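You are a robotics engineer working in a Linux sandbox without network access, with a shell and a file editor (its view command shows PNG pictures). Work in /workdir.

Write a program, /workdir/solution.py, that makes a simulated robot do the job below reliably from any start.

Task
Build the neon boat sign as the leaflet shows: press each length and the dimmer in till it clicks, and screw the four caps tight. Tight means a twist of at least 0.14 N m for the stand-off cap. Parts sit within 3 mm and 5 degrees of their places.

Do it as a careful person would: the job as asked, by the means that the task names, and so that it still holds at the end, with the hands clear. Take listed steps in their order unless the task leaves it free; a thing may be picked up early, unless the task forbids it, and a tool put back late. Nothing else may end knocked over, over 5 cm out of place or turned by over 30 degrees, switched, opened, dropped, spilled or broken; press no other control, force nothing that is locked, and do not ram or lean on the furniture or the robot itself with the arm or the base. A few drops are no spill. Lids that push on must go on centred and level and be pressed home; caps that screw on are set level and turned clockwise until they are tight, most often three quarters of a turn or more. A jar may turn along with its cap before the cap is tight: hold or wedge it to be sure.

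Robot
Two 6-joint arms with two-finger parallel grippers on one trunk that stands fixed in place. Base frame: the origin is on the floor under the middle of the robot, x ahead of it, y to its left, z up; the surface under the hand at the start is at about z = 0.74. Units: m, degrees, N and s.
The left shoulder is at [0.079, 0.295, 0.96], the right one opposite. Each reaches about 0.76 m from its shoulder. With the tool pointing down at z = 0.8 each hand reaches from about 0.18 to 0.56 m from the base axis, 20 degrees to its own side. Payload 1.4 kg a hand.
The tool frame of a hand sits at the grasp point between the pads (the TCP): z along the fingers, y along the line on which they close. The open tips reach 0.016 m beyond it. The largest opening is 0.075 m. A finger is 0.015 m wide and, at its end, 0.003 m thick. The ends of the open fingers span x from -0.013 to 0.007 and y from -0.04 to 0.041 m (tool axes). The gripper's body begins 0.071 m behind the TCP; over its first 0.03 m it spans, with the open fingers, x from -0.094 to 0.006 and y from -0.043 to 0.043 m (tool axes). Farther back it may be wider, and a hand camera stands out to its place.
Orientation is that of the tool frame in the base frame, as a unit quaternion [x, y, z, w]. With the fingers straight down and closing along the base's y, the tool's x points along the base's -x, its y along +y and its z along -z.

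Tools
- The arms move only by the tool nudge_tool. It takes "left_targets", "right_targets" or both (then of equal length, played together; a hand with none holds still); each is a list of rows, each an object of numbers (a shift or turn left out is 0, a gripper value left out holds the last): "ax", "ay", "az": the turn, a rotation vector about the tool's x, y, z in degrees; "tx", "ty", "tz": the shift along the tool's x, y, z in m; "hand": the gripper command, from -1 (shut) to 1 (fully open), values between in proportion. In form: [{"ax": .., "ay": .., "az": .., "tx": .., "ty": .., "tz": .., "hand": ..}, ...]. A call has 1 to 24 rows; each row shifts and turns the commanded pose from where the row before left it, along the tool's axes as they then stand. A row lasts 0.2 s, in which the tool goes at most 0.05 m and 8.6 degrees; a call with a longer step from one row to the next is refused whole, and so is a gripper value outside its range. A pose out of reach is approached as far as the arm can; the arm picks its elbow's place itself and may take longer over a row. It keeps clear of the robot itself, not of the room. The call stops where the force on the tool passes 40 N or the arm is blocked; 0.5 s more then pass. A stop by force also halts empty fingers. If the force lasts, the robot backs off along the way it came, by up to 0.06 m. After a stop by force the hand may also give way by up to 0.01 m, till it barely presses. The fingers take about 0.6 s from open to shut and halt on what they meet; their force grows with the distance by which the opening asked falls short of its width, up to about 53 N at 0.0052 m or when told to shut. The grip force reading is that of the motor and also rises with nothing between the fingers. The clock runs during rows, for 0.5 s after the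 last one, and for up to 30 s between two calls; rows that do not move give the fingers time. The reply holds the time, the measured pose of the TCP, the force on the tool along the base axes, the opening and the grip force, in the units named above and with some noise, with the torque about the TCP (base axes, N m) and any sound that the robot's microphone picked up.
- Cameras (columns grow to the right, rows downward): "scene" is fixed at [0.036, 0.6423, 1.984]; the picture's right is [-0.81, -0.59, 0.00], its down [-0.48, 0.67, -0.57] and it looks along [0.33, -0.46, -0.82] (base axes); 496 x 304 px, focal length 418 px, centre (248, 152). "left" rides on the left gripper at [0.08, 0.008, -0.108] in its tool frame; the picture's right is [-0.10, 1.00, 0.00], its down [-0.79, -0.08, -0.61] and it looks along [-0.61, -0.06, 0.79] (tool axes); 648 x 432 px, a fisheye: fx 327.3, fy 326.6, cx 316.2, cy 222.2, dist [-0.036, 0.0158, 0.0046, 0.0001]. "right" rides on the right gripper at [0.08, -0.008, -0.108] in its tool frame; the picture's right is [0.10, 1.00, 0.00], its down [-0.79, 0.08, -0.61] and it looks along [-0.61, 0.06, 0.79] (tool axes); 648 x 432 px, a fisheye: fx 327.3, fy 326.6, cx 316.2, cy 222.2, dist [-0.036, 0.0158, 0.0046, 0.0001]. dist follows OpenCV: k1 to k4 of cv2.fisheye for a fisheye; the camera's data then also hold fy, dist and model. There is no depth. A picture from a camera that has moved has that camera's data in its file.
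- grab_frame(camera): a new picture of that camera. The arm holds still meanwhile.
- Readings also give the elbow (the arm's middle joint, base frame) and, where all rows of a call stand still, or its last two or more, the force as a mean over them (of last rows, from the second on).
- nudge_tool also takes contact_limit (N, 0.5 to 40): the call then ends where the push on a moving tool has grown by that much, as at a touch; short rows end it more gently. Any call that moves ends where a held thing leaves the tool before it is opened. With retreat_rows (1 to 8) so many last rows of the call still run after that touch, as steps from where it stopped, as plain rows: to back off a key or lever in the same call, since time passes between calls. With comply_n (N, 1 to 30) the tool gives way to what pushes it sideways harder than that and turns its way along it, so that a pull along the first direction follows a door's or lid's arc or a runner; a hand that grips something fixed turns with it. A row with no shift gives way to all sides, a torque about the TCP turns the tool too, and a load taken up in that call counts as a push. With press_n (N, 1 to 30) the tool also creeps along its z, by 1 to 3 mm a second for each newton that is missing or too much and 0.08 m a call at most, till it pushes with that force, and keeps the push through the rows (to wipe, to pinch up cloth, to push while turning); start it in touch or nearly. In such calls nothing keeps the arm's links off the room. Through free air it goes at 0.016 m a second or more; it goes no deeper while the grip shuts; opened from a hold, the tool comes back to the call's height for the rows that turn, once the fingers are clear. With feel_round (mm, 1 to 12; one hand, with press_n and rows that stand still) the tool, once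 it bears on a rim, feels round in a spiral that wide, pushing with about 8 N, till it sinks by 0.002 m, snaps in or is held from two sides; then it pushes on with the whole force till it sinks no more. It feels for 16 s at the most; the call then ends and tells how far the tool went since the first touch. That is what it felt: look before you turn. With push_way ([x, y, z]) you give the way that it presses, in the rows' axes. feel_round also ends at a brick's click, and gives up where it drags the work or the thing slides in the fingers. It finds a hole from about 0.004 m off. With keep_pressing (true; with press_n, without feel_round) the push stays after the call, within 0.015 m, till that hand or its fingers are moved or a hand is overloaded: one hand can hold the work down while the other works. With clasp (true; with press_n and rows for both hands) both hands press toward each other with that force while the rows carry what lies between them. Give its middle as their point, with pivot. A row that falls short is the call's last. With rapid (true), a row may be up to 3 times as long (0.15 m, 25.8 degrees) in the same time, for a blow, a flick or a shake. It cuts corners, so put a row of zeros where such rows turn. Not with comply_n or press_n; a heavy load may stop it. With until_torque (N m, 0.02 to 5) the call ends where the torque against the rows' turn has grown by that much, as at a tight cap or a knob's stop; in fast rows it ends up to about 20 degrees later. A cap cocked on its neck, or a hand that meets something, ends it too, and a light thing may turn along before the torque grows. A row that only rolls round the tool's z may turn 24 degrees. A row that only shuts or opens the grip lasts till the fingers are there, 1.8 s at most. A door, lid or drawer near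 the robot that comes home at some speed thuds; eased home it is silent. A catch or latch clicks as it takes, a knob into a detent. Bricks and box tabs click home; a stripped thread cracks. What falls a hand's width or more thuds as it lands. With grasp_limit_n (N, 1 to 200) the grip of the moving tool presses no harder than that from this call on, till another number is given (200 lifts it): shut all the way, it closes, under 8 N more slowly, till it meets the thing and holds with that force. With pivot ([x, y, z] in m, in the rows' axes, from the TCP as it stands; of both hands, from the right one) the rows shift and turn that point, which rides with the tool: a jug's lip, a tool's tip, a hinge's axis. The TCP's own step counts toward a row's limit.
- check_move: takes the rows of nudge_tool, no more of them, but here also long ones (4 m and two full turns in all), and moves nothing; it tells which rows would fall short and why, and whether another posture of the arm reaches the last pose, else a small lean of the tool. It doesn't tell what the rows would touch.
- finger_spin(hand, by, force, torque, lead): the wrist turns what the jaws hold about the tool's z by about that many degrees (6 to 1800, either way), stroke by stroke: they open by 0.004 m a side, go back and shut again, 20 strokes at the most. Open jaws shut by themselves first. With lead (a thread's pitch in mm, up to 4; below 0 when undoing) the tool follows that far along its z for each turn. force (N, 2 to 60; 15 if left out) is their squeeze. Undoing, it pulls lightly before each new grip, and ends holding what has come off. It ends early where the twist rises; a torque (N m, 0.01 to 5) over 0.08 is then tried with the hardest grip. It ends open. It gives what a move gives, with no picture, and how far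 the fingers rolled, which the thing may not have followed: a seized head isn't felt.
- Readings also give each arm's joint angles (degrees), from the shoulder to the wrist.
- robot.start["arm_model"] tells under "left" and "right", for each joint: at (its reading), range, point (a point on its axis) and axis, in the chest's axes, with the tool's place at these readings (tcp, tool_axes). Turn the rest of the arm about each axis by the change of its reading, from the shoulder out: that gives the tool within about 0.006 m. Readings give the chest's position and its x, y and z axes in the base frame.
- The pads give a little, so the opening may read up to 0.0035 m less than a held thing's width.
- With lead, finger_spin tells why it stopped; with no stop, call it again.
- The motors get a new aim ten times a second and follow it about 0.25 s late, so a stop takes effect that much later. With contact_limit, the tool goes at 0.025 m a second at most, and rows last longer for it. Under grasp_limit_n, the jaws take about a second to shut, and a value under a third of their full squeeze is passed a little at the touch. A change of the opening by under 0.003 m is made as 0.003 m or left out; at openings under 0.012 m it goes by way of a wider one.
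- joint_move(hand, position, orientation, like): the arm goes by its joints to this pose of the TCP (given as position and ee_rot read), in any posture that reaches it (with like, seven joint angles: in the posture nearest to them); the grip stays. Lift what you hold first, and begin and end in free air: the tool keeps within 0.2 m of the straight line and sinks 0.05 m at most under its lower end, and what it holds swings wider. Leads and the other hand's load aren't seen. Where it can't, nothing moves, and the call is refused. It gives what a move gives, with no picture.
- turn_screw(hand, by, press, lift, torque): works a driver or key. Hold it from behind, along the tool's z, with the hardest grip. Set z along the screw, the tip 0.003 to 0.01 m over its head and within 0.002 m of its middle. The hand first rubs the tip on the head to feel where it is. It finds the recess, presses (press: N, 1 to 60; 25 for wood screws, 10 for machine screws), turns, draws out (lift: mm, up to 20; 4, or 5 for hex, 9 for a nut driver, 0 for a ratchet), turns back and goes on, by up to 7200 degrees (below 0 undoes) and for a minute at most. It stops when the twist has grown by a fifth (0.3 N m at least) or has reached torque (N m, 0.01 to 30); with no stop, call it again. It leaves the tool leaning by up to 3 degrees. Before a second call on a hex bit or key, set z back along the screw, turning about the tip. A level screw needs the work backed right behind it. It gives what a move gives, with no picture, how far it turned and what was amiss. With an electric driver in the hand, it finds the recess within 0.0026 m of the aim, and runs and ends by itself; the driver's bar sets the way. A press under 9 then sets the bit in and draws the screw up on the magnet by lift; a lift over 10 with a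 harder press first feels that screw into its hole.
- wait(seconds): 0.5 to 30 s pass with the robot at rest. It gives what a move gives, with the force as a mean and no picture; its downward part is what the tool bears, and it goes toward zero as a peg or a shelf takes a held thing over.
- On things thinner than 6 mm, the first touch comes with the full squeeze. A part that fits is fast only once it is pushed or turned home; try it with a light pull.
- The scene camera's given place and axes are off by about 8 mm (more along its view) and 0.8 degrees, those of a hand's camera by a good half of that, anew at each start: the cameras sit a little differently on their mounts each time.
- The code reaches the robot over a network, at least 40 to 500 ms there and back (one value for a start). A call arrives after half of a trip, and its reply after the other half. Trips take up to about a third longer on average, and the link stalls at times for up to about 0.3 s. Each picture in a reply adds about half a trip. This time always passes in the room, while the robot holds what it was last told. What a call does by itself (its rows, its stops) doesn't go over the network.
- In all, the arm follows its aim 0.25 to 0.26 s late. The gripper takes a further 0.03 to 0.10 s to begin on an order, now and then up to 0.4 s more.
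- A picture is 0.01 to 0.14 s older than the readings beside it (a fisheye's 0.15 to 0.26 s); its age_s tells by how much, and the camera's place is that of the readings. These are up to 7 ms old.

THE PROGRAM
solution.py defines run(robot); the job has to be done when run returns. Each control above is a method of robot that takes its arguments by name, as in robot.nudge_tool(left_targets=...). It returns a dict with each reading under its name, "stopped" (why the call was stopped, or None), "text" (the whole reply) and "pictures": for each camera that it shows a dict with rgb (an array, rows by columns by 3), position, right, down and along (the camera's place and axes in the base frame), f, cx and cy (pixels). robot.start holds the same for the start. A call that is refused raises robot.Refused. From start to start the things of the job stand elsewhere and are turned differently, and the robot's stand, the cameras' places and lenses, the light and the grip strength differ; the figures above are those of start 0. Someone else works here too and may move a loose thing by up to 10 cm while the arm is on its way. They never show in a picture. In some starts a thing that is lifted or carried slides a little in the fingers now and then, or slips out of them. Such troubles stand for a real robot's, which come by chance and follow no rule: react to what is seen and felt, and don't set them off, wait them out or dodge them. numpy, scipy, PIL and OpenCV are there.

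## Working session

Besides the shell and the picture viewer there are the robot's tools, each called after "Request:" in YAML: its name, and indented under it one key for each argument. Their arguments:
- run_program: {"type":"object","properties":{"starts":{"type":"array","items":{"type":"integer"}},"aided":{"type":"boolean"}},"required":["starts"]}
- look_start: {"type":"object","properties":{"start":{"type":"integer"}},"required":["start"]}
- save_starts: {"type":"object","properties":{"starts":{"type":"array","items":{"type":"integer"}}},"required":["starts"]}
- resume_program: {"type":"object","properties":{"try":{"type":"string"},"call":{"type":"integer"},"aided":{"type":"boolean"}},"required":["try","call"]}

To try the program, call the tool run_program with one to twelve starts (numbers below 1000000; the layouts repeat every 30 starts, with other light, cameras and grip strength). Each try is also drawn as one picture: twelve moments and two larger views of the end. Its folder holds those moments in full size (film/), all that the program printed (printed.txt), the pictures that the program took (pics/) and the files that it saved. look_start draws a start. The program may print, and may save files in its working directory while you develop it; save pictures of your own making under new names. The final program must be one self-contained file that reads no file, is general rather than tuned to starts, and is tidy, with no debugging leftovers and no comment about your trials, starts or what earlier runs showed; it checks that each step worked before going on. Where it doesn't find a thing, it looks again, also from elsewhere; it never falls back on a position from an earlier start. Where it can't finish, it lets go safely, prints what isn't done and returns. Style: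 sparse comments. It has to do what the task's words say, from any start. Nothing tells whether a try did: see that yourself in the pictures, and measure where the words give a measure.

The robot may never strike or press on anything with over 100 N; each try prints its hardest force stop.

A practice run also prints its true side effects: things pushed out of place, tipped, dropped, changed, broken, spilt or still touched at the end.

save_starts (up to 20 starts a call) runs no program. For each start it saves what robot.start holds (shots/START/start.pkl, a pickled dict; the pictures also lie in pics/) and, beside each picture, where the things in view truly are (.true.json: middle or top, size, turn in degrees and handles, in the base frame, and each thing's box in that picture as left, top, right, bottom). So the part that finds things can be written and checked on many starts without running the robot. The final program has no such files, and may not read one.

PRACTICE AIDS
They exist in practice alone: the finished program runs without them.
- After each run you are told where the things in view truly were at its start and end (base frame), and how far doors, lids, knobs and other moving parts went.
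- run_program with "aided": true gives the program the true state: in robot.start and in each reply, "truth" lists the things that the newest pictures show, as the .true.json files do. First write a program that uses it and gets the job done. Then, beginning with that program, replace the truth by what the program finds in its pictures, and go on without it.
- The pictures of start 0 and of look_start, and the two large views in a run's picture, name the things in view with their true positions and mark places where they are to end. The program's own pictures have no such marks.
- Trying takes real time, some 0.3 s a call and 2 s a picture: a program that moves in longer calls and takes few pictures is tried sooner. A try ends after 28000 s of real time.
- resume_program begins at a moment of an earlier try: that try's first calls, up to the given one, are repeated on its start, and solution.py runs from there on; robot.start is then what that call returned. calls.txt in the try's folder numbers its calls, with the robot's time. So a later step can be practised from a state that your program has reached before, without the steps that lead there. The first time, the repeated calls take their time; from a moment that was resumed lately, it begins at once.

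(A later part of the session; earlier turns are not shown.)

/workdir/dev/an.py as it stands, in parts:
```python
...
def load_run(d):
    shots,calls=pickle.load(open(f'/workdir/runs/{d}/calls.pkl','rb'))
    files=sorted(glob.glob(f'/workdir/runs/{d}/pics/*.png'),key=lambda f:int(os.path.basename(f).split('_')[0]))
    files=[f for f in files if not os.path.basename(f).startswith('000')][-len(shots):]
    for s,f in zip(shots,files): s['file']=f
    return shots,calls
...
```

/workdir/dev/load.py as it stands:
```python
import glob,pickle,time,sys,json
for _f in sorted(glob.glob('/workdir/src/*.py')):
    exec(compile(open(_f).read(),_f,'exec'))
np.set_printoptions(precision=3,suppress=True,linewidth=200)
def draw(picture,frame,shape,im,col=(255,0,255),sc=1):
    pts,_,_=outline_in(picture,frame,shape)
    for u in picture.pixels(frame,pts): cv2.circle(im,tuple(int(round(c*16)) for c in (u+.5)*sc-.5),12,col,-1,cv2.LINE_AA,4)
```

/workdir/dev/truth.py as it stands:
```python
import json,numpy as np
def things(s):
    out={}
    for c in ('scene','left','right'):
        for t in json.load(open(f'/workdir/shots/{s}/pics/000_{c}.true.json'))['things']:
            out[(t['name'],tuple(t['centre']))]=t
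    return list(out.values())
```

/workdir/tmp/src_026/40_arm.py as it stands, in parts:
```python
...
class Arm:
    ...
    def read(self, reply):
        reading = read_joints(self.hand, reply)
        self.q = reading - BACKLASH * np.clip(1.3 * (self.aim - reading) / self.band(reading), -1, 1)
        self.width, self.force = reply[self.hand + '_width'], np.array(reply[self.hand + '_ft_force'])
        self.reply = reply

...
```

```bash
cd /workdir; cat src/85_caps.py src/90_job.py; cat dev/x12.py dev/harness.py dev/brief.sh
```

```text
# ---------------------------------------------------------------- screwing the caps tight

CAP_OPENING = 0.034
CAP_LIFT = 0.02  # takes the fingers over the cap and its neighbours
CAP_GRIP = 34  # so light that the fingers slip before a thread suffers
TIGHT = 0.17  # N m
STROKE_STEP = 7.5
LEAST_TURN, MOST_TURN = 900, 1700  # degrees that a cap takes from its stud's tip to tight
CAP_NUDGES = np.array([(-0.5, 0), (-0.5, 0), (-1.7, 0), (0.7, 0), (-0.5, 1), (-0.5, -1), (-2.9, 0), (1.9, 0),
                       (-1.7, -1.2), (0.7, 1.2), (-1.7, 1.2), (0.7, -1.2)]) * MM  # along and across the line of sight
ABOUT_CAP = np.diag(1 / np.r_[0.003, 0.003, 0.0025, np.radians([2, 2, 6])])


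def longest_stroke(relief, arm, seat, hold):
    """A cap's poses along the longest clockwise turn that the hand can give it from this grip."""
    caps = seat @ pose(turn(2, -np.arange(0, 720, STROKE_STEP)))
    free = rate(relief, arm, caps @ hold, CAP_OPENING) < 3
    run = max(np.split(np.arange(len(free)), np.flatnonzero(~free)), key=len)[1:]
    return caps[run[max(len(run) - 20, 0) // 2:][:20]]


class CapFitter(Fitter):
    def set_on_stud(self, arm, place):
        """Lowers the held cap at one spot after another, till it drops over its stud."""
        board, seat, _ = self.bring(arm, place)
        for along, across in CAP_NUDGES:
            ray = line_of_sight(arm, board)
            aimed = shifted(seat, along * ray * (1, 1, 0) + across * np.cross(UP, ray))
            board = self.line_up(arm, place, board, aimed)
            arm.sink_to(board @ seat @ self.grasp, 0.001)
            board, (off, *_) = self.gauge(arm, place, board, seat)
            log('  along %.1f across %.1f z %.1f slope %.2f'%(off[:2]@ray[:2]*1000,off@np.cross(UP,ray)*1000,off[2]*1000,ray[2])) #dbg
            if off[2] < STUD.height - 0.0027 and norm(off[:2]) < 0.006:
                return self.leave(arm, place, board)
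            farther = np.clip((STUD.height - off[2]) / ray[2], -0.004, 0.004)  # it rests on the stud's tip, which tells its distance
            self.grasp = self.first_grasp = inv(shifted(arm.tool @ inv(self.grasp), farther * board[:3, :3] @ ray)) @ arm.tool
            arm.sink_to(self.hover(arm, board @ aimed), 0)
        raise Trouble('the cap does not go onto its stud')

    def choose_stroke(self, place):
        """An arm, and its poses on the board for a long stroke; a different one at each try."""
        relief, board, options = Relief(self.bench), self.bench.board, []
        for arm, (pitch, hold) in itertools.product(self.arms.values(), zip(PITCHES, grasps_for(place.shape).tools[::2])):
            tools = longest_stroke(relief, arm, board @ place.seat, hold) @ hold
            if len(tools) > 3:
                options.append((40 / (len(tools) - 1) + (pitch / 45) ** 2 + strain(arm, tools).max() / 2, arm, inv(board) @ tools))
        if not options:
            raise Trouble('a cap is out of reach')
        _, arm, tools = sorted(options, key=lambda option: option[0])[(place.tries - 1) % min(len(options), 3)]
        return arm, tools

    def grip_cap(self, arm, place, tool):
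        """Comes down around a cap that sits on its stud, and grips it."""
        arm.settle(arm.near(tool, CAP_LIFT * UP), ABOUT_CAP, 0.7, 3)
        arm.ease(tool)
        miss=arm.miss(tool) #dbg
        arm.settle(tool, ABOUT_CAP, 1, 2)
        log('  cap miss',miss[:3]*1000,arm.miss(tool)[:3]*1000) #dbg
        if norm(arm.miss(tool)[:3]) > 0.007:
            raise Trouble('the fingers do not get round the cap')
        arm.grip(0, grasp_limit_n=CAP_GRIP)
        if arm.width < 0.01 and place.turned < 100 and place.tries > 1:
            place.state, self.last_seen = 'empty', tool[:3, 3]
        if abs(arm.width - place.shape.width) > 0.003:
            raise Trouble('the fingers have missed the cap')

    def stroke(self, arm, axis, degrees):
        """Turns the gripped cap clockwise; gives how far it went, and whether the twist stopped it."""
        start, resisted = arm.tool, False
        spins = pose(turn(2, -np.arange(0, degrees + 1, STROKE_STEP)[1:]), -0.003 * UP)
        path = arm.joints(axis @ spins @ inv(axis) @ start)
        try:
            arm.glide(path[np.cumprod(~np.isnan(path[:, 0]), dtype=bool)], until_torque=TIGHT)
        except Trouble as stop:
            resisted = 'torque' in str(stop)
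            if not resisted:
                raise
        return -yaw_of(arm.tool @ inv(start)), resisted

    def screw_tight(self, place):
        """Turns a cap stroke by stroke, till it resists the twist twice in a row."""
        arm, tools = self.choose_stroke(place)
        opening = min(self.widest_opening(arm, self.bench.board @ tool, CAP_OPENING) for tool in tools[::2])
        log('CAP',arm.hand,place.seat[:2,3],'stroke',(len(tools)-1)*STROKE_STEP,'tilt %.0f'%angle_between(tools[0,:3,2],-UP),'open',opening,'t',self.robot.time,'call',self.robot.count) #dbg
        board, resisted_before = self.come_over(arm, tools[0], arm.near(self.bench.board @ tools[0], CAP_LIFT * UP), opening), False
        while True:
            hh=cap_height(self,board,place) #dbg
            self.grip_cap(arm, place, board @ tools[0])
            turned, resisted = self.stroke(arm, board @ place.seat, (len(tools) - 1) * STROKE_STEP)
            log('  stroke',round(turned),resisted,'sum %.0f'%place.turned,hh,'w %.1f'%(arm.width*1000),'M',arm.reply[arm.hand+'_moment'],'board',board[:2,3]*1000,'%.1f'%yaw_of(board),'t',self.robot.time) #dbg
            place.turned += turned
            arm.grip(opening)
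            if (resisted and resisted_before and turned < 35) or place.turned > MOST_TURN:
                break
            done, resisted_before = tools[:max(round(turned / STROKE_STEP), 1)], resisted
            back = np.r_[[shifted(arm.tool, CAP_LIFT * part * UP) for part in (0.5, 1)], shifted(board @ done[:0:-2], CAP_LIFT * UP)]
            back = arm.joints(np.r_[back, [arm.near(board @ tools[0], CAP_LIFT * UP)]])
            arm.glide(back[~np.isnan(back[:, 0])])
            board = self.sight(arm, board)
        probe(self,arm,board,place,tools,opening) #dbg
        self.back_out(arm)
        self.calibration.move_board(board)
        if not resisted or place.turned < LEAST_TURN * (place.tries < 3):
            place.turned = min(place.turned, LEAST_TURN)
            raise Trouble('the cap does not screw tight')
        place.state = 'seated'
# ---------------------------------------------------------------- the job

TRIES = 7  # setbacks allowed for each part
MOST_TIME = 5500  # s
MISHAPS = (Trouble, ValueError, cv2.error)


class Lost(Trouble):
    """No more of a kind of part can be found or reached."""


class Job(CapFitter):
    def __init__(self, robot):
        super().__init__(robot)
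        self.last_seen, self.move, self.failed = TABLE[:3, 3], None, []

    def choices(self, places):
        """Pairs of a loose part and a place for it: parts on the board first, then the most promising, then the closest."""
        def rank(pair):
            thing, place = pair
            misses = sum(norm(at - thing.pose[:3, 3]) < 0.02 for at in self.misses)
            return (misses - is_raised(thing.pose) * 1.6 + thing.misfits.count(place) - len(thing.misfits) / 2
                    + norm(thing.pose[:3, 3] - (self.bench.board @ place.seat)[:3, 3]) / 4)

        pairs = [(thing, place) for thing in self.bench.things for place in places if thing.shape.upright is place.shape]
        return [pair for pair in sorted(pairs, key=rank) if rank(pair) < 2.9]

    def plan(self, places):
        for thing, place in self.choices(places):
            self.last_seen = thing.pose[:3, 3]
            if thing.shape is not place.shape and not thing.foot_known:
                self.find_foot(thing, sum(move.kind == 'roll' for move in self.failed) == 5)
            move = Planner(self.bench, list(self.arms.values()), thing, place, self.failed).best()
            if move:
                return move, place
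        return None

    def search(self, places):
        """Looks for a part that can be taken: from all sides where one was last seen, then all over the table."""
        last, fallen = self.last_seen[:2], self.last_seen[2] > BOARD_Z
        spots = sorted(grid((0.28, 0.46, 0.64), np.arange(-0.63, 0.64, 0.18)), key=lambda spot: norm(spot - last))
        looks = [(last, h) for h in (0, 60, -60)] + [(spot, h) for h in (0, 50) for spot in spots]
        for spot, heading in looks:
            picture = self.view(self.nearest_arm(spot), (*spot, TABLE_Z + 0.01), 0.25, (heading, -10, 0))
            if picture:
                self.bench.note(picture, places[0].shape if fallen or heading == 50 else None)
                log('  search',picture.number,spot,[(t.shape.name,t.pose[:3,3]) for t in self.bench.things if t.shape.upright is places[0].shape],true_of(self.robot,places[0].shape.name)) #dbg
                planned = self.plan(places)
                if planned or any(place.state == 'loose' for place in places):
                    return planned
        raise Lost('no %s can be found within reach' % places[0].shape.name)

    def fasten(self, place):
        place.tries += 1
        if place.shape.name == 'cap':
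            return self.screw_tight(place)
        self.move = plan_press(self.bench, self.arms.values(), place, self.failed)
        if not self.move:
            raise Trouble('there is no room to press the %s' % place.shape.name)
        self.press_again(self.move, place)

    def advance(self, places):
        """One move toward filling one of these like places."""
        planned = all(place.state == 'empty' for place in places) and (self.plan(places) or self.search(places))
        for place in places:
            if place.state == 'loose':
                return self.fasten(place)
        move, place = planned
        self.move = move
        log('MOVE',place.shape.name,move.arm.hand,'cost %.1f'%move.cost,move.kind,None if move.spot is None else move.spot[:2,3],'from',move.thing.pose[:3,3],'to',place.seat[:2,3],'hold',move.hold[:3,3]*1000,'tilt %.0f'%angle_between(move.hold[:3,2],-UP),'t',self.robot.time,'call',self.robot.count) #dbg
        if move.kind == 'roll':
            return self.roll_over(move)
        self.take(move)
        if move.kind == 'carry':
            self.put(move.arm, move.spot)
        elif place.shape.name == 'cap':
            self.set_on_stud(move.arm, place)
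        else:
            self.seat(move.arm, [place] + [p for p in places if p is not place and p not in move.thing.misfits])

    def clear_hand(self, arm):
        if self.held and not self.fills_grip(arm, self.held.shape):
            self.last_seen, self.held = (arm.tool @ inv(self.grasp))[:3, 3], None
        if Relief(self.bench).clearance(arm, arm.tool, arm.width) < 0.02:
            self.back_out(arm) if self.held else self.let_go(arm, arm.width + 0.008)
        if self.board_in_doubt:
            self.find_board_again(arm)
        if self.held:
            self.set_aside(arm)

    def recover(self):
        """Gets the hand empty and clear after a setback."""
        for _ in range(3):
            with contextlib.suppress(*MISHAPS):
                return self.clear_hand(self.busy)
        with contextlib.suppress(*MISHAPS):
            self.let_go(self.busy, self.busy.width + 0.012)

    def fill(self, places):
        """Works at a step of the leaflet till its places are filled, or it has failed too often."""
        self.failed, self.misses, setbacks = [], [], 0
        for place in places:
            place.tries = 0
        while setbacks < TRIES * len(places) and (unfilled := [p for p in places if p.state != 'seated' and p.tries < TRIES - 1]):
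            if max(arm.reply['time_s'] for arm in self.arms.values()) > MOST_TIME:
                raise Trouble('the time is up')
            self.move = None
            try:
                self.advance(unfilled)
                setbacks += 0.25
            except Lost as lost:
                log('LOST',lost) #dbg
                return
            except MISHAPS as trouble:
                log('TROUBLE',trouble,'' if isinstance(trouble,Trouble) else traceback.format_exc()) #dbg
                setbacks += 1
                self.failed += [self.move] if self.move else []
                self.recover()

    def inspect(self):
        """Looks over the board; a place that is seen to be bare has to be filled again."""
        places, counts = self.bench.places, 0
        for arm, x in itertools.product(self.arms.values(), (-0.05, 0.05)):
            picture = self.view(arm, self.bench.board[:3, 3] + (x, 0.06 * SIDE[arm.hand], 0), 0.27)
            fit = picture and fit_board(picture, places, self.bench.board, (0.004,) * 3 + (1,) * 3, (8, 5, 3, 3))
            if fit and fit.share > 0.5:
                counts = counts + np.array([coverage(picture, p.shape, fit.pose @ p.seat) for p in places])
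        log('INSPECT',np.transpose(counts)) #dbg
        for place, (shown, coloured) in zip(places, counts + np.zeros((len(places), 2))):
            if place.state == 'seated' and shown > 15 and coloured < 0.15 * shown:
                place.state = 'empty'

    def build(self):
        self.survey()
        for _ in range(2):
            for _, step in itertools.groupby(self.bench.places, lambda place: place.shape):
                self.fill(list(step))
            self.inspect()
            if all(place.state == 'seated' for place in self.bench.places):
                return


def run(robot):
    job = Job(robot)
    try:
        job.build()
    except MISHAPS as trouble:
        print('Stopped:', trouble)
        job.recover()
    for arm in job.arms.values():
        with contextlib.suppress(*MISHAPS):
            job.park(arm)
    undone = [place.shape.name for place in job.bench.places if place.state != 'seated']
    print('Not done: ' + ', '.join(undone) if undone else 'The sign is built.')
_adv=Job.advance
class Enough(Exception): pass
def advance(job,places):
    if job.robot.time>2700 or open('log.txt').read().count('TROUBLE')>30: raise Enough
    if places[0].shape is not getattr(job,'ck_shape',None) or len(places)!=job.ck_n: checkpoint(job,'c%d'%job.robot.count)
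    job.ck_shape,job.ck_n=places[0].shape,len(places)
    _adv(job,places)
Job.advance=advance
_survey=Job.survey
def survey(job):
    _survey(job);log('THINGS',[(t.shape.name,t.pose[:2,3].round(3).tolist()) for t in job.bench.things],'board',job.bench.board[:2,3],'%.0f'%yaw_of(job.bench.board))
Job.survey=survey
_run=run
@guarded
def run(robot):
    log('key',round(robot.start['left_position'][0],4));spy=Spy(robot);_run(spy);log('END',spy.time,spy.count)
import pickle,os,time,traceback,re
np.set_printoptions(precision=2,suppress=True,linewidth=200)
LOG=open('log.txt','w');SHOTS=[];LAST=[];CALLS=[]
S6=np.array([1000,1000,1000,57.3,57.3,57.3])
def log(*a): print(*a,file=LOG,flush=True)
class Spy:
    def __init__(s,robot,count=0): s._r=robot;s.start=robot.start;s.Refused=robot.Refused;s.count=count;s.truth=robot.start.get('truth');s.time=robot.start.get('time_s',0)
    def __getattr__(s,name):
        f=getattr(s._r,name)
        def call(**k):
            try: r=f(**k)
            except s.Refused as e: log('  REFUSED',name,str(e)[:300]);raise
            s.count+=1;s.time=r.get('time_s',s.time)
            if r.get('pictures'): s.truth=r.get('truth')
            CALLS.append((s.count,name,k,{a:b for a,b in r.items() if a not in('pictures','truth')}))
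            extra=[l for l in r['text'].splitlines() if not re.match(r'(time_s|left_|right_|chest|right joints|left joints|stops so far)',l)]
            if extra and name!='grab_frame': log('  #%d %s: %s'%(s.count,name,' | '.join(extra)[:400]))
            return r
        return call
_look=Arm.look
def look(arm):
    p=_look(arm);p.number=len(SHOTS);LAST[:]=[p]
    SHOTS.append(dict(call=arm.robot.count,hand=arm.hand,q=p.q,tool=p.tool,mount=p.mount,gain=arm.gain,width=arm.width,truth=arm.robot.truth,force=arm.force));return p
Arm.look=look
class _P(pickle.Pickler):
    def persistent_id(s,o):
        if isinstance(o,Spy): return 'robot'
        if isinstance(o,type) and globals().get(o.__name__) is o and o.__module__==Arm.__module__: return 'class '+o.__name__
def checkpoint(w,tag,*more):
    with open('ck_%s.pkl'%tag,'wb') as f: _P(f).dump((w.robot.count,w,more))
    log('checkpoint',tag,'call',w.robot.count,'t',w.robot.time)
def restore(robot,path):
    spy=Spy(robot) if robot else None
    class U(pickle.Unpickler):
        def persistent_load(s,i): return spy if i=='robot' else globals()[i[6:]]
    count,w,more=U(open(path,'rb')).load()
    if spy: spy.count=count
    return (w,*more)
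def true_of(robot,name):
    t=robot.truth;t=t['things'] if isinstance(t,dict) else t or []
    return [(x['centre'],x['yaw'],x.get('tilt')) for x in t if name in x['name']]
def guarded(f):
    def run(robot):
        pickle.dump({k:v for k,v in robot.start.items() if k!='pictures'},open('start.pkl','wb'))
        try: f(robot)
        except Exception: s=traceback.format_exc();log(s);print(s[-600:])
        finally: pickle.dump((SHOTS,CALLS),open('calls.pkl','wb'))
    return run
def cap_height(job,board,place):
    p=LAST[0];g=board@place.seat;f=fit_shape([p],place.shape,g,(.0002,.0002,.004,1,1,1),(8,5,3,3))
    return 'pic %d h %.1f (%.2f)'%(p.number,1000*(inv(g)@f.pose)[2,3],f.share)
def probe(*a): pass
def groups(job):
    out={}
    for p in job.bench.places: out.setdefault(p.shape,[]).append(p)
    return list(out.values())
for f in "$@"; do echo -n "$f: "; grep -E "MOVE|TROUBLE|PRESSED|  off |Error|TWIN|SLID|push|LOST|^CAP|  stroke|^TOP|BOARD SH|search|END" $f/log.txt | sed 's/long gleam/lgleam/;s/short gleam/sgleam/;s/deck line/deck/;s/TROUBLE the [a-z]* /!/;s/TROUBLE /!/;s/does not lie where it was seen/notthere/;s/rests on another side than expected/otherside/' | awk '/^MOVE/{t=$(NF-2);printf "; %s@%d %s%s%s",$2,t,substr($3,1,1),$5,($6=="seat"?"":($6=="roll"?"R":"M"));next}/  off /{printf ".";next}/ push /{f=$2;next}/TWIN/{printf "T";next}/SLID/{printf "~";next}/^TOP/{printf " %s%s",($4=="poke"||$5=="poke"?"POKE":"REGRIP"),substr($3,1,1);next}/  search/{printf "?";next}/BOARD SH/{printf " BSH";next}/^CAP/{printf "; SCREW@%d %s",$(NF-2),substr($2,1,1);next}/  stroke/{printf " %s%s",$2,($3=="True"?"*":"");next}/PRESSED/{printf ($3=="True"?" OK%s":" NO%s"),f;next}{printf " [%s]",substr($0,1,60)}'; echo; done
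```

```bash
cd /workdir; for s in 1 28 5 10 17; do d=runs/026_start$s; echo $d $(wc -l < $d/calls.txt) $(ls $d/pics | grep -c png) $(stat -c '%y' $d/start.pkl | cut -c12-19) $(stat -c '%y' $d/log.txt | cut -c12-19); done; head -20 runs/026_start1/calls.txt | cut -c1-160; ls runs/026_start1 | head -50 | tr '\n' ' '; bash dev/brief.sh runs/026_start1 runs/026_start28; cat dev/mock.py
```

```text
runs/026_start1 1248 301 22:17:56 01:18:57
runs/026_start28 1145 265 22:18:38 01:09:11
runs/026_start5 1285 313 22:17:54 01:15:30
runs/026_start10 1082 258 22:18:39 01:00:59
runs/026_start17 1157 266 22:19:23 01:07:33
1 1.4 s joint_move
2 4.2 s nudge_tool
3 5.1 s joint_move
4 8.3 s nudge_tool
5 8.4 s grab_frame
6 10.9 s nudge_tool
7 11.0 s grab_frame
8 13.5 s nudge_tool
9 13.6 s grab_frame
10 16.4 s nudge_tool
11 16.7 s grab_frame
12 19.4 s nudge_tool
13 19.5 s grab_frame
14 21.9 s nudge_tool
15 21.9 s grab_frame
16 28.4 s nudge_tool
17 28.5 s grab_frame
18 32.1 s nudge_tool
19 32.2 s grab_frame
20 35.0 s nudge_tool
calls.pkl calls.txt ck_c106.pkl ck_c1060.pkl ck_c144.pkl ck_c227.pkl ck_c263.pkl ck_c356.pkl ck_c384.pkl ck_c409.pkl ck_c447.pkl ck_c483.pkl ck_c52.pkl ck_c526.pkl ck_c604.pkl ck_c640.pkl ck_c699.pkl ck_c724.pkl ck_c80.pkl ck_c832.pkl ck_c923.pkl film film.png log.txt pics printed.txt solution.py start.pkl runs/026_start1: ; wave@93 r0.2T. OK14??; wave@177 r0.6. OK22; hull@220 l11.8M; hull@255 l0.8. OK14; deck@303 l0.1R; deck@324 l1.6..... OK22; mast@450 r0.1R; mast@477 r0.5. OK30; pennant@532 l7.9M; pennant@572 r0.6R [!has moved ]; pennant@593 l2.1R [!notthere ]?; pennant@617 l1.9R [!otherside ]; pennant@642 r5.9M; pennant@697 r0.4R; pennant@717 r1.3. OK14; jib@753 r0.4. OK22; mainsail@804 r1.0. OK22; horizon@860 r0.1R; horizon@882 r0.1. OK30; sun@929 r3.9M; sun@959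 r0.8. OK30; lgleam@1008 l0.1R; lgleam@1031 l1.2.. OK30; sgleam@1086 l1.9 [!otherside ]; sgleam@1096 l1.2R [!otherside ]; sgleam@1126 l2.9R [!otherside ]; sgleam@1152 l4.5M; sgleam@1199 r0.4R; sgleam@1228 r1.5. OK22; gull@1264 r3.0. NO37. POKEr OK22; gull@1329 r6.2M; gull@1364 r3.4~.. NO44. POKEr OK30; dimmer@1446 r2.9~. OK30; cap@1497 r0.0..; SCREW@1547 r 142 142 142 142 142 142 143 98* 11*; cap@1763 r0.7..; SCREW@1816 r 135 135 135 135 135 135 135 132* 16*; cap@2015 r0.7....; SCREW@2080 r 142 142 142 21* 142 [!do not get round the cap ]; SCREW@2213 r 135 135 135 102* 3*; cap@2318 r3.8.....; SCREW@2386 r 60 60 60 60 60 60 40* 60 60 60 59 60 60 59 60 60 60 60 10* 9* [END 2720.5 1248]
runs/026_start28: ; wave@100 r0.7T [!cannot be seated from this grip ]; wave@188 r4.3~ [!cannot be seated from this grip ]; wave@219 r4.7. OK30; wave@274 r1.9~~. OK14; hull@328 l4.3M; hull@368 l1.0. OK30; deck@434 l0.4R; deck@457 l0.9. OK30; mast@513 l26.2M; mast@564 l1.3R; mast@585 l2.9. OK14; pennant@645 l0.9R; pennant@670 l2.0. OK22; jib@714 l4.1M; jib@753 l0.7. OK30; mainsail@800 l0.9. OK37; horizon@871 r1.2R [!otherside ]; horizon@901 r3.1R; horizon@929 r0.6 [!do not get round the horizon ]; horizon@957 r1.7 [!do not get round the horizon ]; horizon@985 r2.1. OK14; sun@1043 r3.0. OK22; lgleam@1102 l0.0R; lgleam@1125 l0.2. OK22; sgleam@1175 l0.1R; sgleam@1199 l1.5.. OK22; gull@1248 r3.6.. OK30; gull@1318 r5.7. OK30; dimmer@1373 l5.7 [!notthere ]; dimmer@1391 l7.0M~; dimmer@1434 r2.1.. OK30; cap@1501 r0.0.; SCREW@1538 r 142 142 142 142 142 142 142 85* 24*; cap@1772 r0.0.....; SCREW@1851 r 142 143 142 142 142 142 142 103* 12*; cap@2055 r0.8....; SCREW@2137 l 142 142 [!do not get round the cap ]; SCREW@2226 l 142 142 142 125* 129* 115* 6*; cap@2393 r3.0..; SCREW@2453 l 134 135 135 135 135 135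 135 135 25* 4* [END 2706.7 1145]
# crude stand-in for the robot: play-operator joints, flat-shaded pictures, height-only contact.  usage: mock.py START [troubles]
import os,sys,time as _t
exec(open('/workdir/dev/plantest.py').read().split("if __name__")[0])
RGB=dict(red=(200,40,40),orange=(240,140,30),yellow=(235,220,60),green=(40,200,60),blue=(30,110,230),purple=(140,60,200),pink=(240,130,190),white=(230,230,230),grey=(130,130,132),steel=(150,150,152))
class Mock:
    class Refused(Exception): pass
    def __init__(s,start,trouble=0):
        s.start=pickle.load(open(f'/workdir/shots/{start%40}/start.pkl','rb'));s.t=0;s.rng=np.random.default_rng(start);s.trouble=trouble
        b,_=setup(start%40);s.board=b.board;s.things=b.things;s.places=b.places
        s.q={h:read_joints(h,s.start) for h in SIDE};s.aim={h:v.copy() for h,v in s.q.items()};s.w={h:.075 for h in SIDE};s.F={h:np.zeros(3) for h in SIDE}
        s.err={h:ERROR_MEAN+ERROR_SPREAD*s.rng.normal(size=18)*.6 for h in SIDE};s.held={};s.text='';s.fixed=[];s.rays={};s.stopped=None;s.turned={}
        s.tex=np.full((1080,1440,3),45,np.uint8)
        for p in s.places[:14]: cv2.polylines(s.tex,[np.int32((apply(p.seat,p.shape.line)[:,:2]+BOARD_HALF)*4000*16)],False,(150,150,150),11,cv2.LINE_AA,4)
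    def tool(s,h,q=None):
        q=s.q[h] if q is None else q;return true_tool(h,s.err[h],q+sag(h,q))
    def reply(s):
        r=dict(time_s=s.t,stopped=s.stopped,text=s.text,pictures={});s.text='';s.stopped=None
        for h,q in s.q.items():
            q=q+BACKLASH*np.clip(s.aim[h]-q,-1,1);side=SIDE[h];r[h+'_joint angles']=[-side*q[0],q[1],0,q[2]+90,q[3],side*q[4]+90,-side*q[5]]
            r[h+'_position']=forward(h,q)[:3,3];r[h+'_width']=s.w[h];r[h+'_ft_force']=s.F[h];r[h+'_moment']=[0,0,0];r[h+'_grip_force']=0
        return r
    def seat_of(s,t,frame):
        for p in s.places:
            if p.shape is t.shape:
                for a in p.shape.turns if t.shape.name!='cap' else [yaw_of(inv(s.board@p.seat)@frame)]:
                    f=s.board@p.seat@pose(turn(2,a))
                    if norm((apply(frame,t.shape.line)-apply(f,t.shape.line))[:,:2]).max()<.0028: return f
    def floor(s,pts): return np.where((abs(apply(inv(s.board),pts)[:,:2])-BOARD_HALF).max(1)<0,BOARD_Z,TABLE_Z)
    def gap(s,h,q):
        T=s.tool(h,q);pts=apply(T,fingers(s.w[h])[::3]);g=(pts[:,2]-s.floor(pts)).min();s.on=None
        for t in s.things:
            if t is s.held.get(h,[0])[0]:
                f=T@s.held[h][1];pts=apply(f,t.shape.points[::3]);fl=s.floor(pts);seat=s.seat_of(t,f)
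                if fl.max()>.75 and seat is not None: e=apply(f,t.shape.line)[:,2].mean()-BOARD_Z-.003
                else: e=(pts[:,2]-fl-.0085*(fl>.75)).min()
                if e<g: g=e;s.on=(t,seat)
            elif h not in s.held and t.pose[2,3]>.76:
                tip=apply(T,(0,s.w[h]/2+.001,.016))
                if norm((apply(t.pose,t.shape.line)-tip)[:,:2]).min()<.004: g=tip[2]-t.pose[2,3]-.015;s.on=(t,s.seat_of(t,t.pose))
        return g
    def go(s,h,aim):
        assert np.isfinite(aim).all(),'row out of reach'
        lag=(aim+s.aim[h])/2;s.aim[h]=aim;b=np.array([.5,.1+.15*abs(weight_torque(h,s.q[h])[1]),1.15,1.15,1.1,.85])+s.rng.normal(size=6)*.05;q=np.clip(s.q[h],lag-BIAS-b,lag-BIAS+b);s.F[h]=np.zeros(3)
        if not getattr(s,'free',0) and s.tool(h,q)[2,3]<.9 and s.gap(h,q)<-1e-5 and s.gap(h,q)<s.gap(h,s.q[h]):
            J=jacobian(h,s.q[h])[:3];tau=(s.q[h]-q)*STIFFNESS;s.F[h]=np.linalg.lstsq(J.T,tau,rcond=None)[0];F=s.F[h];lo,hi=s.q[h],q
            for _ in range(6):
                mid=(lo+hi)/2
                if s.gap(h,mid)<0: hi=mid
                else: lo=mid
            q=lo;s.gap(h,hi)
            if s.on and s.on[1] is not None and F[2]>20 and s.on[0] not in s.fixed and s.on[0].shape.name!='cap': s.fixed.append(s.on[0]);s.text+='heard: snap'
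        s.q[h]=q
        if h in s.held:
            t=s.held[h][0];t.pose=s.tool(h)@s.held[h][1]
            if t.pose[2,3]>.8 and s.rng.random()<.004*s.trouble: print('  [slips out]',t.shape.name,s.t);s.drop(h);s.w[h]=0
            elif t.pose[2,3]>.8 and s.rng.random()<.01*s.trouble: print('  [slides]',t.shape.name,s.t);s.held[h]=(t,twist(np.array([.003,0,.002,0,.1,0])*s.rng.normal(size=6))@s.held[h][1])
    def drop(s,h):
        t=s.held.pop(h)[0];seat=s.seat_of(t,t.pose)
        if seat is not None and t.pose[2,3]<BOARD_Z+.011: t.pose=seat;return
        f=t.pose@(np.eye(4) if t.shape is t.shape.upright else pose(turn(0,90),(0,.0075,.006)));up=t.shape.upright;z=s.floor(f[None,:3,3])[0];z+=.0085*(z>.75)
        if f[2,2]>.75 or not up.on_side: t.shape=up;t.pose=flat_pose(*f[:2,3],z,yaw_of(f))
        else: t.shape=up.on_side;t.pose=flat_pose(*apply(f,(0,0,.0075))[:2],z,yaw_of(f)+180*(f[2,1]<0))
    def hand(s,h,v):
        w=.0375*(v+1)
        if h in s.held:
            if w>s.held[h][0].shape.width: s.drop(h);s.w[h]=w
            return
        T=s.tool(h)
        for t in s.things:
            if s.w[h]<.015<w and t.shape is not t.shape.upright:
                tips=apply(inv(t.pose)@T,[(0,y,.016) for y in(-.0065,.0065)]);tip=tips[tips[:,1].argmax()]
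                if abs(tip[0])<t.shape.line[-1,0]+.005 and -.003<tip[1]<.009 and tip[2]<.014: t.shape=t.shape.upright;t.pose=t.pose@pose(None,(0,.0135,0))
            p=apply(inv(T)@t.pose,t.shape.line+.007*UP);near=(abs(p[:,0])<.012)&(abs(p[:,1])<s.w[h]/2-t.shape.width/2+.002)&(p[:,2]<.0225)&(p[:,2]>-.005)
            if w<t.shape.width and near.any() and t not in s.fixed:
                s.held[h]=(t,shifted(inv(T)@t.pose,(0,-p[near,1].mean(),0)));s.w[h]=t.shape.width-.0003;return
        s.w[h]=w
    def nudge_tool(s,**k):
        for h in SIDE:
            rows=k.get(h+'_targets',[]);assert len(rows)<=24
            for r in rows:
                x=np.r_[[r.get(a,0) for a in('tx','ty','tz')],np.radians([r.get(a,0) for a in('ax','ay','az')])];assert np.isfinite(x).all() and norm(x[:3])<.05
                if 'hand' in r: s.hand(h,r['hand'])
                s.free='until_torque' in k or any(v[0].shape.name=='cap' and id(v[0]) in s.turned for v in s.held.values())
                s.go(h,inverse(h,forward(h,s.aim[h])@twist(x)));s.t+=.2
                if 'until_torque' in k and h in s.held:
                    i=id(s.held[h][0]);s.turned[i]=s.turned.get(i,0)+np.degrees(norm(x[3:]))
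                    if s.turned[i]>970: s.stopped='the torque grew by the amount asked';s.aim[h]=s.q[h].copy();break
            if rows: s.go(h,s.aim[h])
            for t in s.things:
                if s.trouble and t.pose[2,3]<.745 and not s.held and norm(t.pose[:3,3]-s.tool(h)[:3,3])<.12 and s.rng.random()<.02*s.trouble:
                    f=shifted(t.pose,np.r_[s.rng.uniform(-.07,.07,2),0]);L=apply(f,t.shape.line)
                    if s.floor(apply(f,t.shape.points*(1.3,2,1))).max()<.75 and all(o is t or norm(apply(o.pose,o.shape.line)[:,None]-L).min()>.03 for o in s.things): t.pose=f;print('  [moved]',t.shape.name,s.t)
        s.t+=.8;return s.reply()
    def joint_move(s,hand,position,orientation,like=None):
        s.aim[hand]=inverse(hand,pose(Rotation.from_quat(orientation).as_matrix(),position));s.go(hand,s.aim[hand]);s.t+=2;return s.reply()
    def grab_frame(s,camera):
        shot=dict(s.start['pictures'][camera]);P=Picture(shot,np.ones(3),MOUNT[camera],0);P.place(s.tool(camera))
        if camera not in s.rays:
            d=(grid(np.arange(432),np.arange(648))[:,::-1]-P.centre)/P.focal;r=norm(d);a=np.linspace(0,1.5,500);a=np.interp(r,a*np.polyval([*P.dist[::-1],1],a*a),a)
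            s.rays[camera]=np.float32(np.c_[d*(np.sin(a)/np.maximum(r,1e-9))[:,None],np.cos(a)]).reshape(432,648,3)
        M=inv(s.board)@P.camera;R=s.rays[camera]@np.float32(M[:3,:3].T);k=M[2,3]/np.maximum(-R[...,2],1e-3);at=(M[:2,3]+R[...,:2]*k[...,None]+BOARD_HALF)*4000
        im=cv2.remap(s.tex,*np.float32(at).transpose(2,0,1),cv2.INTER_LINEAR,borderValue=tuple(TABLE_RGB));im=cv2.resize(im,None,fx=2,fy=2)
        def fill(px,c):
            if abs(px).max()<1e4: cv2.fillConvexPoly(im,cv2.convexHull(np.int32((px*2+.5)*16)),c,8,4)
        for t in sorted(s.things,key=lambda t:t.pose[2,3]):
            if apply(inv(P.camera),t.pose[:3,3])[2]>.02:
                r=P.pixels(t.pose,t.shape.rings)
                for pair in zip(r,r[1:]): fill(np.concatenate(pair),(115,118,116) if t.shape.name=='cap' else RGB[t.shape.colour])
                if t.shape.name=='cap': fill(r[-1],RGB['steel'])
        for c,side in zip(FINGER_CORNERS,(SIDE[camera],-SIDE[camera])):
            c=finger(np.r_[c,[(-.05,.01,-.06)]],side,s.w[camera])
            for idx in ([0,1,2,5,4],[2,3,6,5]): fill(P.pixels(P.tool,c[idx]),(25,25,28))
        shot['rgb']=cv2.resize(im,None,fx=.5,fy=.5,interpolation=cv2.INTER_AREA);s.t+=.4;s.n=getattr(s,'n',0)+1
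        if os.environ.get('PICS'): cv2.imwrite('mock%03d.png'%(s.n-1),shot['rgb'][...,::-1])
        r=s.reply();r['pictures']={camera:shot};return r
if __name__=='__main__':
    os.makedirs('/workdir/tmp/m'+sys.argv[1],exist_ok=True);os.chdir('/workdir/tmp/m'+sys.argv[1]);m=Mock(int(sys.argv[1]),float(sys.argv[2]) if sys.argv[2:] else 0)
    import types;sol=types.ModuleType('sol');sys.modules['sol']=sol;exec(compile(open('/workdir/solution.py').read(),'/workdir/solution.py','exec'),sol.__dict__)
    t0=_t.time();sol.run(m);print('t %.0f cpu %.0f fixed %d'%(m.t,_t.time()-t0,len(m.fixed)))
```

```bash
cd /workdir; d=runs/026_start1; grep checkpoint $d/log.txt | while read a tag b c e t; do echo $tag $t $(stat -c '%y' $d/ck_$tag.pkl | cut -c12-19); done | tr '\n' ';'; echo; cat dev/plantest.py; cat dev/an.py; cat dev/build.py
```

```text
c52 93.5 22:23:10;c80 166.9 22:36:50;c106 220.5 22:40:19;c144 298.5 22:46:10;c227 447.1 22:56:36;c263 522.5 23:00:06;c356 753.7 23:10:49;c384 804.7 23:13:30;c409 856.8 23:16:35;c447 929.5 23:20:28;c483 999.9 23:24:15;c526 1086.3 23:28:22;c604 1264.2 23:37:08;c640 1329.0 23:41:48;c699 1446.8 23:49:49;c724 1497.9 23:53:36;c832 1763.8 00:13:01;c923 2015.3 00:29:14;c1060 2318.3 00:51:26;
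exec(open('/workdir/dev/load.py').read());exec(open('/workdir/dev/truth.py').read())
import os
class R: pass
def setup(s,seed=0):
    r=R();r.start=pickle.load(open(f'/workdir/shots/{s}/start.pkl','rb'))
    arms={h:Arm(r,h) for h in SIDE};cal=Calibration(arms);th=things(s);b=[t for t in th if 'board' in t['name']][0]
    cal.board=flat_pose(*b['centre'][:2],BOARD_Z,b['yaw']);bench=Bench(cal);rng=np.random.default_rng(s+seed)
    sh={p.shape.name:p.shape for p in bench.places}
    for t in th:
        n=t['name'].replace('neon ','')
        if n not in sh: continue
        k=sh[n];yaw=t['yaw']+(90 if n in('mast','dimmer') else 0)
        if t['tilt']>45: k=k.on_side;pass
        mid=(k.points.max(0)+k.points.min(0))/2*[1,1,0]
        bench.things.append(Thing(k,flat_pose(*t['centre'][:2],TABLE_Z,yaw)@pose(None,-mid),.3))
    c=bench.cells;near=min(apply(t.pose,t.shape.points)[:,0].min() for t in bench.things)-.015
    near=min(near,apply(cal.board,grid((-.18,.18),(-.135,.135),(0,)))[:,0].min()-.02)
    leaf=(c[...,0]>b['centre'][0]+.24)&(abs(c[...,1]-b['centre'][1]-.03)<.17)&~bench.near_things(.03)
    bench.bare=(c[...,0]>near)&(abs(c[...,1]-b['centre'][1])<.62)&~leaf;bench.open=~leaf;bench.pale=leaf
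    while sum(t.shape.name=='cap' for t in bench.things)<4:
        p=np.array([rng.uniform(near+.03,.72),rng.uniform(-.65,-.1),TABLE_Z])
        if norm(p[:2]-[.06,-.3])<.69 and bench.off_board(p)>.03 and min(norm(apply(t.pose,t.shape.line)-p).min() for t in bench.things)>.04 and not(p[0]>b['centre'][0]+.2 and abs(p[1]-b['centre'][1]-.03)<.2):
            bench.things.append(Thing(sh['cap'],pose(None,p),.3))
    return bench,list(arms.values())
PRESS=os.environ.get('PRESS')
if __name__=='__main__':
  for s in map(int,sys.argv[1:]):
    bench,arms=setup(s);out=[];t0=time.time();n=0
    for place in bench.places:
        th=[t for t in bench.things if t.shape.upright is place.shape]
        th=min(th,key=lambda t:norm(t.pose[:3,3]-(bench.board@place.seat)[:3,3]));o=''
        for k in range(6):
            pl=Planner(bench,arms,th,place);m=pl.best();n+=1
            if m is None: o+='NONE' if any(np.isfinite(c).any() for c in pl.seat_costs.values()) else 'NOSEAT';break
            h=m.arm.hand[0]
            if m.kind=='seat' and place.shape.name=='cap':
                o+='%s%.0f:%d'%(h,m.cost,7.5*len(longest_stroke(pl.relief,m.arm,bench.board@place.seat,m.hold))-7.5);break
            if m.kind=='seat':
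                c,seat,short=rate_seats(bench,pl.relief,m.arm,place,m.hold[None]);lean=angle_between(seat[0,:3,2],UP)
                o+='%s%.0f'%(h,m.cost)+('s'*int(short[0]>0))+('/%.0f'%lean if lean>1 else '');break
            o+=h+('R' if m.kind=='roll' else 'M')+('%.0f'%m.cost if m.cost>9 else '')+'>';th.pose=th.pose@pose(None,(0,.0135,0)) if m.kind=='roll' else m.spot
            if m.kind=='roll': th.shape=th.shape.upright
        else: o+='LOOP'
        bench.things.remove(th)
        if PRESS and place.shape.name!='cap':
            place.state='loose';f=[]
            for k in range(2):
                m=plan_press(bench,arms,place,f);f+=[m]*bool(m);o+='(%s%s%.0f/%.0f)'%(m.kind[0].upper(),m.arm.hand[0],m.cost,m.opening*1000) if m else '(-)'
        place.state='seated';out.append(place.shape.name[:4]+':'+o)
    print(s,n,'%.0fs'%(time.time()-t0),' '.join(out),flush=True)
exec(open('/workdir/dev/load.py').read())
import os
_src=open('/workdir/dev/harness.py').read().replace("open('log.txt','w')","sys.stdout");exec(_src)
def load_run(d):
    shots,calls=pickle.load(open(f'/workdir/runs/{d}/calls.pkl','rb'))
    files=sorted(glob.glob(f'/workdir/runs/{d}/pics/*.png'),key=lambda f:int(os.path.basename(f).split('_')[0]))
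    files=[f for f in files if not os.path.basename(f).startswith('000')][-len(shots):]
    for s,f in zip(shots,files): s['file']=f
    return shots,calls
def pic(s):
    j=json.load(open(s['file'][:-3]+'json'));j['rgb']=cv2.imread(s['file'])[...,::-1].copy()
    p=Picture(j,s['gain'],s['mount'],s['width']);p.q,p.hand=s['q'],s['hand'];p.place(s['tool']);p.raw=j['rgb'][...,::-1].copy();return p
def sheet(ims,cols,out='/workdir/tmp/m.png'):
    ims=list(ims);ims+=[ims[0]*0]*(-len(ims)%cols)
    cv2.imwrite(out,np.vstack([np.hstack(ims[i:i+cols]) for i in range(0,len(ims),cols)]))
def crop(p,solids=(),box=(190,450,32,312),sc=1.3,text=''):
    im=cv2.resize(p.raw,None,fx=sc,fy=sc,interpolation=cv2.INTER_CUBIC)
    for i,(f,s) in enumerate(solids): draw(p,f,s,im,[(255,0,255),(0,255,255),(0,0,255)][i%3],sc)
    x0,x1,y0,y1=(int(v*sc) for v in box);im=im[y0:y1,x0:x1][::-1,::-1].copy()
    cv2.putText(im,text,(4,14),0,.5,(0,255,255),1);return im
import sys,glob
s='\n\n'.join(open(f).read().rstrip()+'\n' for f in sorted(glob.glob('/workdir/src/*.py')))
if not sys.argv[1:]: s=''.join(l for l in s.splitlines(True) if not l.rstrip().endswith('#dbg'))
for f in sys.argv[1:]: s+='\n\n'+open(f).read()
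open('/workdir/solution.py','w').write(s);compile(s,'s','exec');print(len(s.splitlines()),'lines')
```

```bash
cd /workdir; grep -c -E "press_n|finger_spin" dev/x*.py dev/base*.py | grep -v ':0'; grep -h -E "press_n|finger_spin" dev/x*.py | cut -c1-220; grep -h -E "blocked" runs/*/log.txt | sed 's/#[0-9]*//' | cut -c1-200 | sort | uniq -c | sort -rn | head -8; grep -A14 -E "^MOVE pennant.* seat" runs/026_start11/log.txt | cut -c1-200 | head -40
```

```text
      6    nudge_tool: stopped in row 3 (right hand): the arm was blocked (hand on something outside); the commanded pose is now the measured one
      5    nudge_tool: stopped in row 3 (right hand): the arm was blocked; the commanded pose is now the measured one
      4    nudge_tool: stopped in row 5 (left hand): the arm was blocked (hand on something outside); the commanded pose is now the measured one
      4    nudge_tool: stopped in row 3 (left hand): the arm was blocked; the commanded pose is now the measured one
      3    nudge_tool: stopped in row 4 (left hand): the arm was blocked (hand on something outside); the commanded pose is now the measured one
      3    nudge_tool: stopped in row 2 (left hand): the arm was blocked; the commanded pose is now the measured one
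      2    nudge_tool: stopped in row 5 (right hand): the arm was blocked (hand on something outside); the commanded pose is now the measured one
      2    nudge_tool: stopped in row 4 (left hand): the arm was blocked; the commanded pose is now the measured one
MOVE pennant left cost 13.2 seat None from [0.39 0.38 0.74] to [-0.03  0.11] hold [14.57 -0.   21.81] tilt 41 t 709.3 call 327
  ways [1.8, 49.7, 35.1]
  spot 100 pennant 33 1.00 sd 3.7 [ 2.47 -0.57  0.79  0.    0.03 -0.35]
  close 33 1.00 [ 0.52  0.6  -0.    0.04  0.06 -0.1 ] open 0.033 z 0.8
  grip miss [-0.43 -0.31 -0.05  0.17 -0.04  0.22]
  hold 102 w 10.5 15 1.00 1.00 doubt 9 4 [ 0.24 -0.19 -0.84  0.16  0.18  1.53]
  hold 103 w 10.5 14 0.93 0.93 doubt 15 14 [ 0.29 -0.21 -0.87  0.06  0.15  1.74]
  board 103 292 0.78 [-0.77 -0.24 -0.8  -0.06 -0.1  -0.17] sd [0.34 0.18 0.29]
  hold 104 w 11.1 14 1.00 0.93 doubt 10 24 [ 0.33 -0.06 -0.76  0.22  0.22  1.2 ]
  board 104 217 0.80 [ 0.79 -0.03  0.47  0.29 -0.54  0.79] sd [0.54 0.27 0.32]
  hover miss [-0.95  0.03 -2.51 -1.44  0.14  0.68] worst 1.4
  hold 105 w 11.1 12 0.86 0.87 doubt 22 30 [ 0.21  0.03 -0.6   0.16  0.63  0.8 ]
  board 105 218 0.83 [-0.59  0.89 -0.06  0.02  0.17  0.17] sd [0.56 0.27 0.33]
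  off [ 1.39  1.41  1.4  -0.29  0.62  0.17  7.22  7.79  7.51] F [-10.7   3.8   3.4] [([0.643, 0.026, 0.785], 86.0, 23)]
  hold 106 w 11.1 14 1.00 1.00 doubt 8 6 [ 0.36 -0.2  -0.62 -0.2   0.38  1.16]
```

```bash
cd /workdir; cat > tmp/tb.py <<'E'
exec(open('/workdir/dev/an.py').read())
import collections
for d in sys.argv[1:]:
    shots,calls=load_run(d);T=collections.Counter();N=collections.Counter();last=0
    for n,name,k,r in calls:
        dt=r['time_s']-last;last=r['time_s']
        if name=='nudge_tool':
            rows=k.get('left_targets') or k.get('right_targets')
            kind='grip' if 'grasp_limit_n' in k else 'stroke' if 'until_torque' in k else 'rows%d'%(len(rows)//5*5)
            T[kind+' nominal']+=len(rows)*.2+.5
        else: kind=name
        T[kind]+=dt;N[kind]+=1
    print(d,' '.join('%s:%dx=%.0f(%.0f)'%(k,N[k],T[k],T[k+' nominal']) for k in sorted(N)))
E
python3 tmp/tb.py 026_start1 026_start28 026_start10
```

```text
Traceback (most recent call last):
  File "/workdir/tmp/tb.py", line 6, in <module>
    dt=r['time_s']-last;last=r['time_s']
       ~^^^^^^^^^^
KeyError: 'time_s'
```

```bash
cd /workdir; sed -i "s/dt=r\['time_s'\]-last;last=r\['time_s'\]/t=r.get('time_s',last);dt=t-last;last=t/" tmp/tb.py; python3 tmp/tb.py 026_start1 026_start28 026_start10; for s in 11 17 5; do echo "== $s"; awk '/^MOVE pennant.* seat/{f=1} /^MOVE jib/{f=0} f' runs/026_start$s/log.txt | grep -E "^MOVE|push|TOP|TROUBLE|#" | cut -c1-170 | head -14; done
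```

```text
026_start1 grab_frame:298x=0(0) grip:73x=136(51) joint_move:29x=34(0) rows0:417x=830(453) rows10:43x=208(127) rows15:52x=294(194) rows20:46x=288(235) rows5:234x=630(389) stroke:56x=300(214)
026_start28 grab_frame:262x=0(0) grip:62x=117(43) joint_move:30x=43(0) rows0:388x=849(418) rows10:28x=134(80) rows15:37x=218(144) rows20:58x=392(300) rows5:235x=685(396) stroke:45x=269(200)
026_start10 grab_frame:255x=0(0) grip:53x=112(37) joint_move:27x=41(0) rows0:363x=860(398) rows10:43x=258(126) rows15:31x=206(115) rows20:55x=374(279) rows5:216x=664(356) stroke:39x=206(155)
== 11
MOVE pennant left cost 13.2 seat None from [0.39 0.38 0.74] to [-0.03  0.11] hold [14.57 -0.   21.81] tilt 41 t 709.3 call 327
    push 14 of 14 slant [ 0.1 -0.1] F [-10.4   3.3  13.6] lead [-0.24  5.88  3.47  6.82  3.84 -1.17] w 11.1 False
  #355 nudge_tool: stopped in row 3 (left hand): the arm was blocked; the commanded pose is now the measured one
  #365 nudge_tool: stopped in row 5 (left hand): the arm was blocked; the commanded pose is now the measured one
TOP pennant left poke 0.025 [-0.   -7.34 30.59] cost 4.7 tilt 47 t 788.8 call 370
  #377 nudge_tool: stopped in row 5 (left hand): the arm was blocked (hand on something outside); the commanded pose is now the measured one
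TROUBLE the pennant does not click 
TOP pennant left poke 0.0 [-7.62 -4.72 30.59] cost 7.6 tilt 47 t 809.9 call 380
  #388 nudge_tool: stopped in row 5 (left hand): the arm was blocked (hand on something outside); the commanded pose is now the measured one
TROUBLE the pennant does not click 
== 17
MOVE pennant left cost 10.1 seat None from [0.39 0.41 0.74] to [-0.03  0.11] hold [18.57 -0.   21.81] tilt 41 t 522.2 call 228
    push 14 of 15 slant [0.1 0. ] F [-6.9  3.1  9.9] lead [ 0.2   4.77  4.16  6.83  4.21 -0.63] w 10.9 False
  #250 nudge_tool: stopped in row 3 (left hand): the arm was blocked; the commanded pose is now the measured one
TOP pennant right poke 0.0 [ 2.98 -5.58 31.27] cost 2.5 tilt 41 t 578.9 call 255
    push 14 of 14 slant [0.15 0.1 ] F [ 3.5  1.7 15.7] lead [0.09 5.55 2.94 8.24 2.52 0.63] w 0.0 False
  #267 nudge_tool: stopped in row 3 (right hand): the arm was blocked (hand on something outside); the commanded pose is now the measured one
TROUBLE the pennant does not click 
TOP pennant right poke 0.0 [ 6.34 -3.64 31.27] cost 5.3 tilt 41 t 615.4 call 270
  #277 nudge_tool: stopped in row 4 (right hand): the arm was blocked (hand on something outside); the commanded pose is now the measured one
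TROUBLE the pennant does not click 
TOP pennant left poke 0.0 [ 0.73 -7.23 30.59] cost 6.9 tilt 47 t 635.7 call 280
  #290 nudge_tool: stopped in row 4 (left hand): the arm was blocked (hand on something outside); the commanded pose is now the measured one
TROUBLE the pennant does not click 
TOP pennant left poke 0.0 [-7.62 -4.72 30.59] cost 9.8 tilt 47 t 668.8 call 293
== 5
MOVE pennant left cost 4.5 seat None from [0.39 0.5  0.74] to [-0.03  0.11] hold [-19.31   0.    17.8 ] tilt 47 t 597.7 call 274
    push 14 of 14 slant [0.05 0.05] F [ 0.2 -4.3 11.8] lead [ 0.45  5.58  2.69  6.53 -6.91  0.97] w 10.9 False
  #297 nudge_tool: stopped in row 3 (left hand): the arm was blocked; the commanded pose is now the measured one
TROUBLE the board is not where it was 
MOVE pennant left cost 6.9 carry [0.32 0.12] from [ 0.31 -0.05  0.77] to [-0.03  0.11] hold [ 5.04 -2.14 19.16] tilt 31 t 880.1 call 386
TROUBLE the pennant rests on another side than expected 
MOVE pennant right cost 4.7 carry [ 0.44 -0.26] from [ 0.31 -0.05  0.77] to [-0.03  0.11] hold [-6.23 -2.37 20.44] tilt 16 t 903.6 call 391
TROUBLE the pennant rests on another side than expected 
MOVE pennant left cost 7.5 carry [0.34 0.12] from [ 0.31 -0.05  0.78] to [-0.03  0.11] hold [-12.53   0.15  21.8 ] tilt 0 t 913.4 call 393
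MOVE pennant right cost 2.0 seat None from [0.34 0.12 0.74] to [-0.03  0.11] hold [ 7.92  0.   19.56] tilt 24 t 960.4 call 411
    push 14 of 26 slant [0. 0.] F [ 2.4  1.9 10.1] lead [ 0.03  2.85  2.09  5.   -0.11 -0.12] w 10.9 False
    push 22 of 26 slant [0. 0.] F [-1.   2.8 20.8] lead [ 0.17  5.5   3.48  6.44 -0.57 -0.13] w 10.9 False
    push 30 of 33 slant [0.05 0.  ] F [-1.1  3.1 25.5] lead [-0.02  6.86  4.54  7.09 -1.36 -0.45] w 10.9 False
    push 37 of 41 slant [0.1 0. ] F [-3.7  2.9 34.6] lead [-0.46  8.86  5.2   6.35 -2.1  -0.58] w 10.9 False
```

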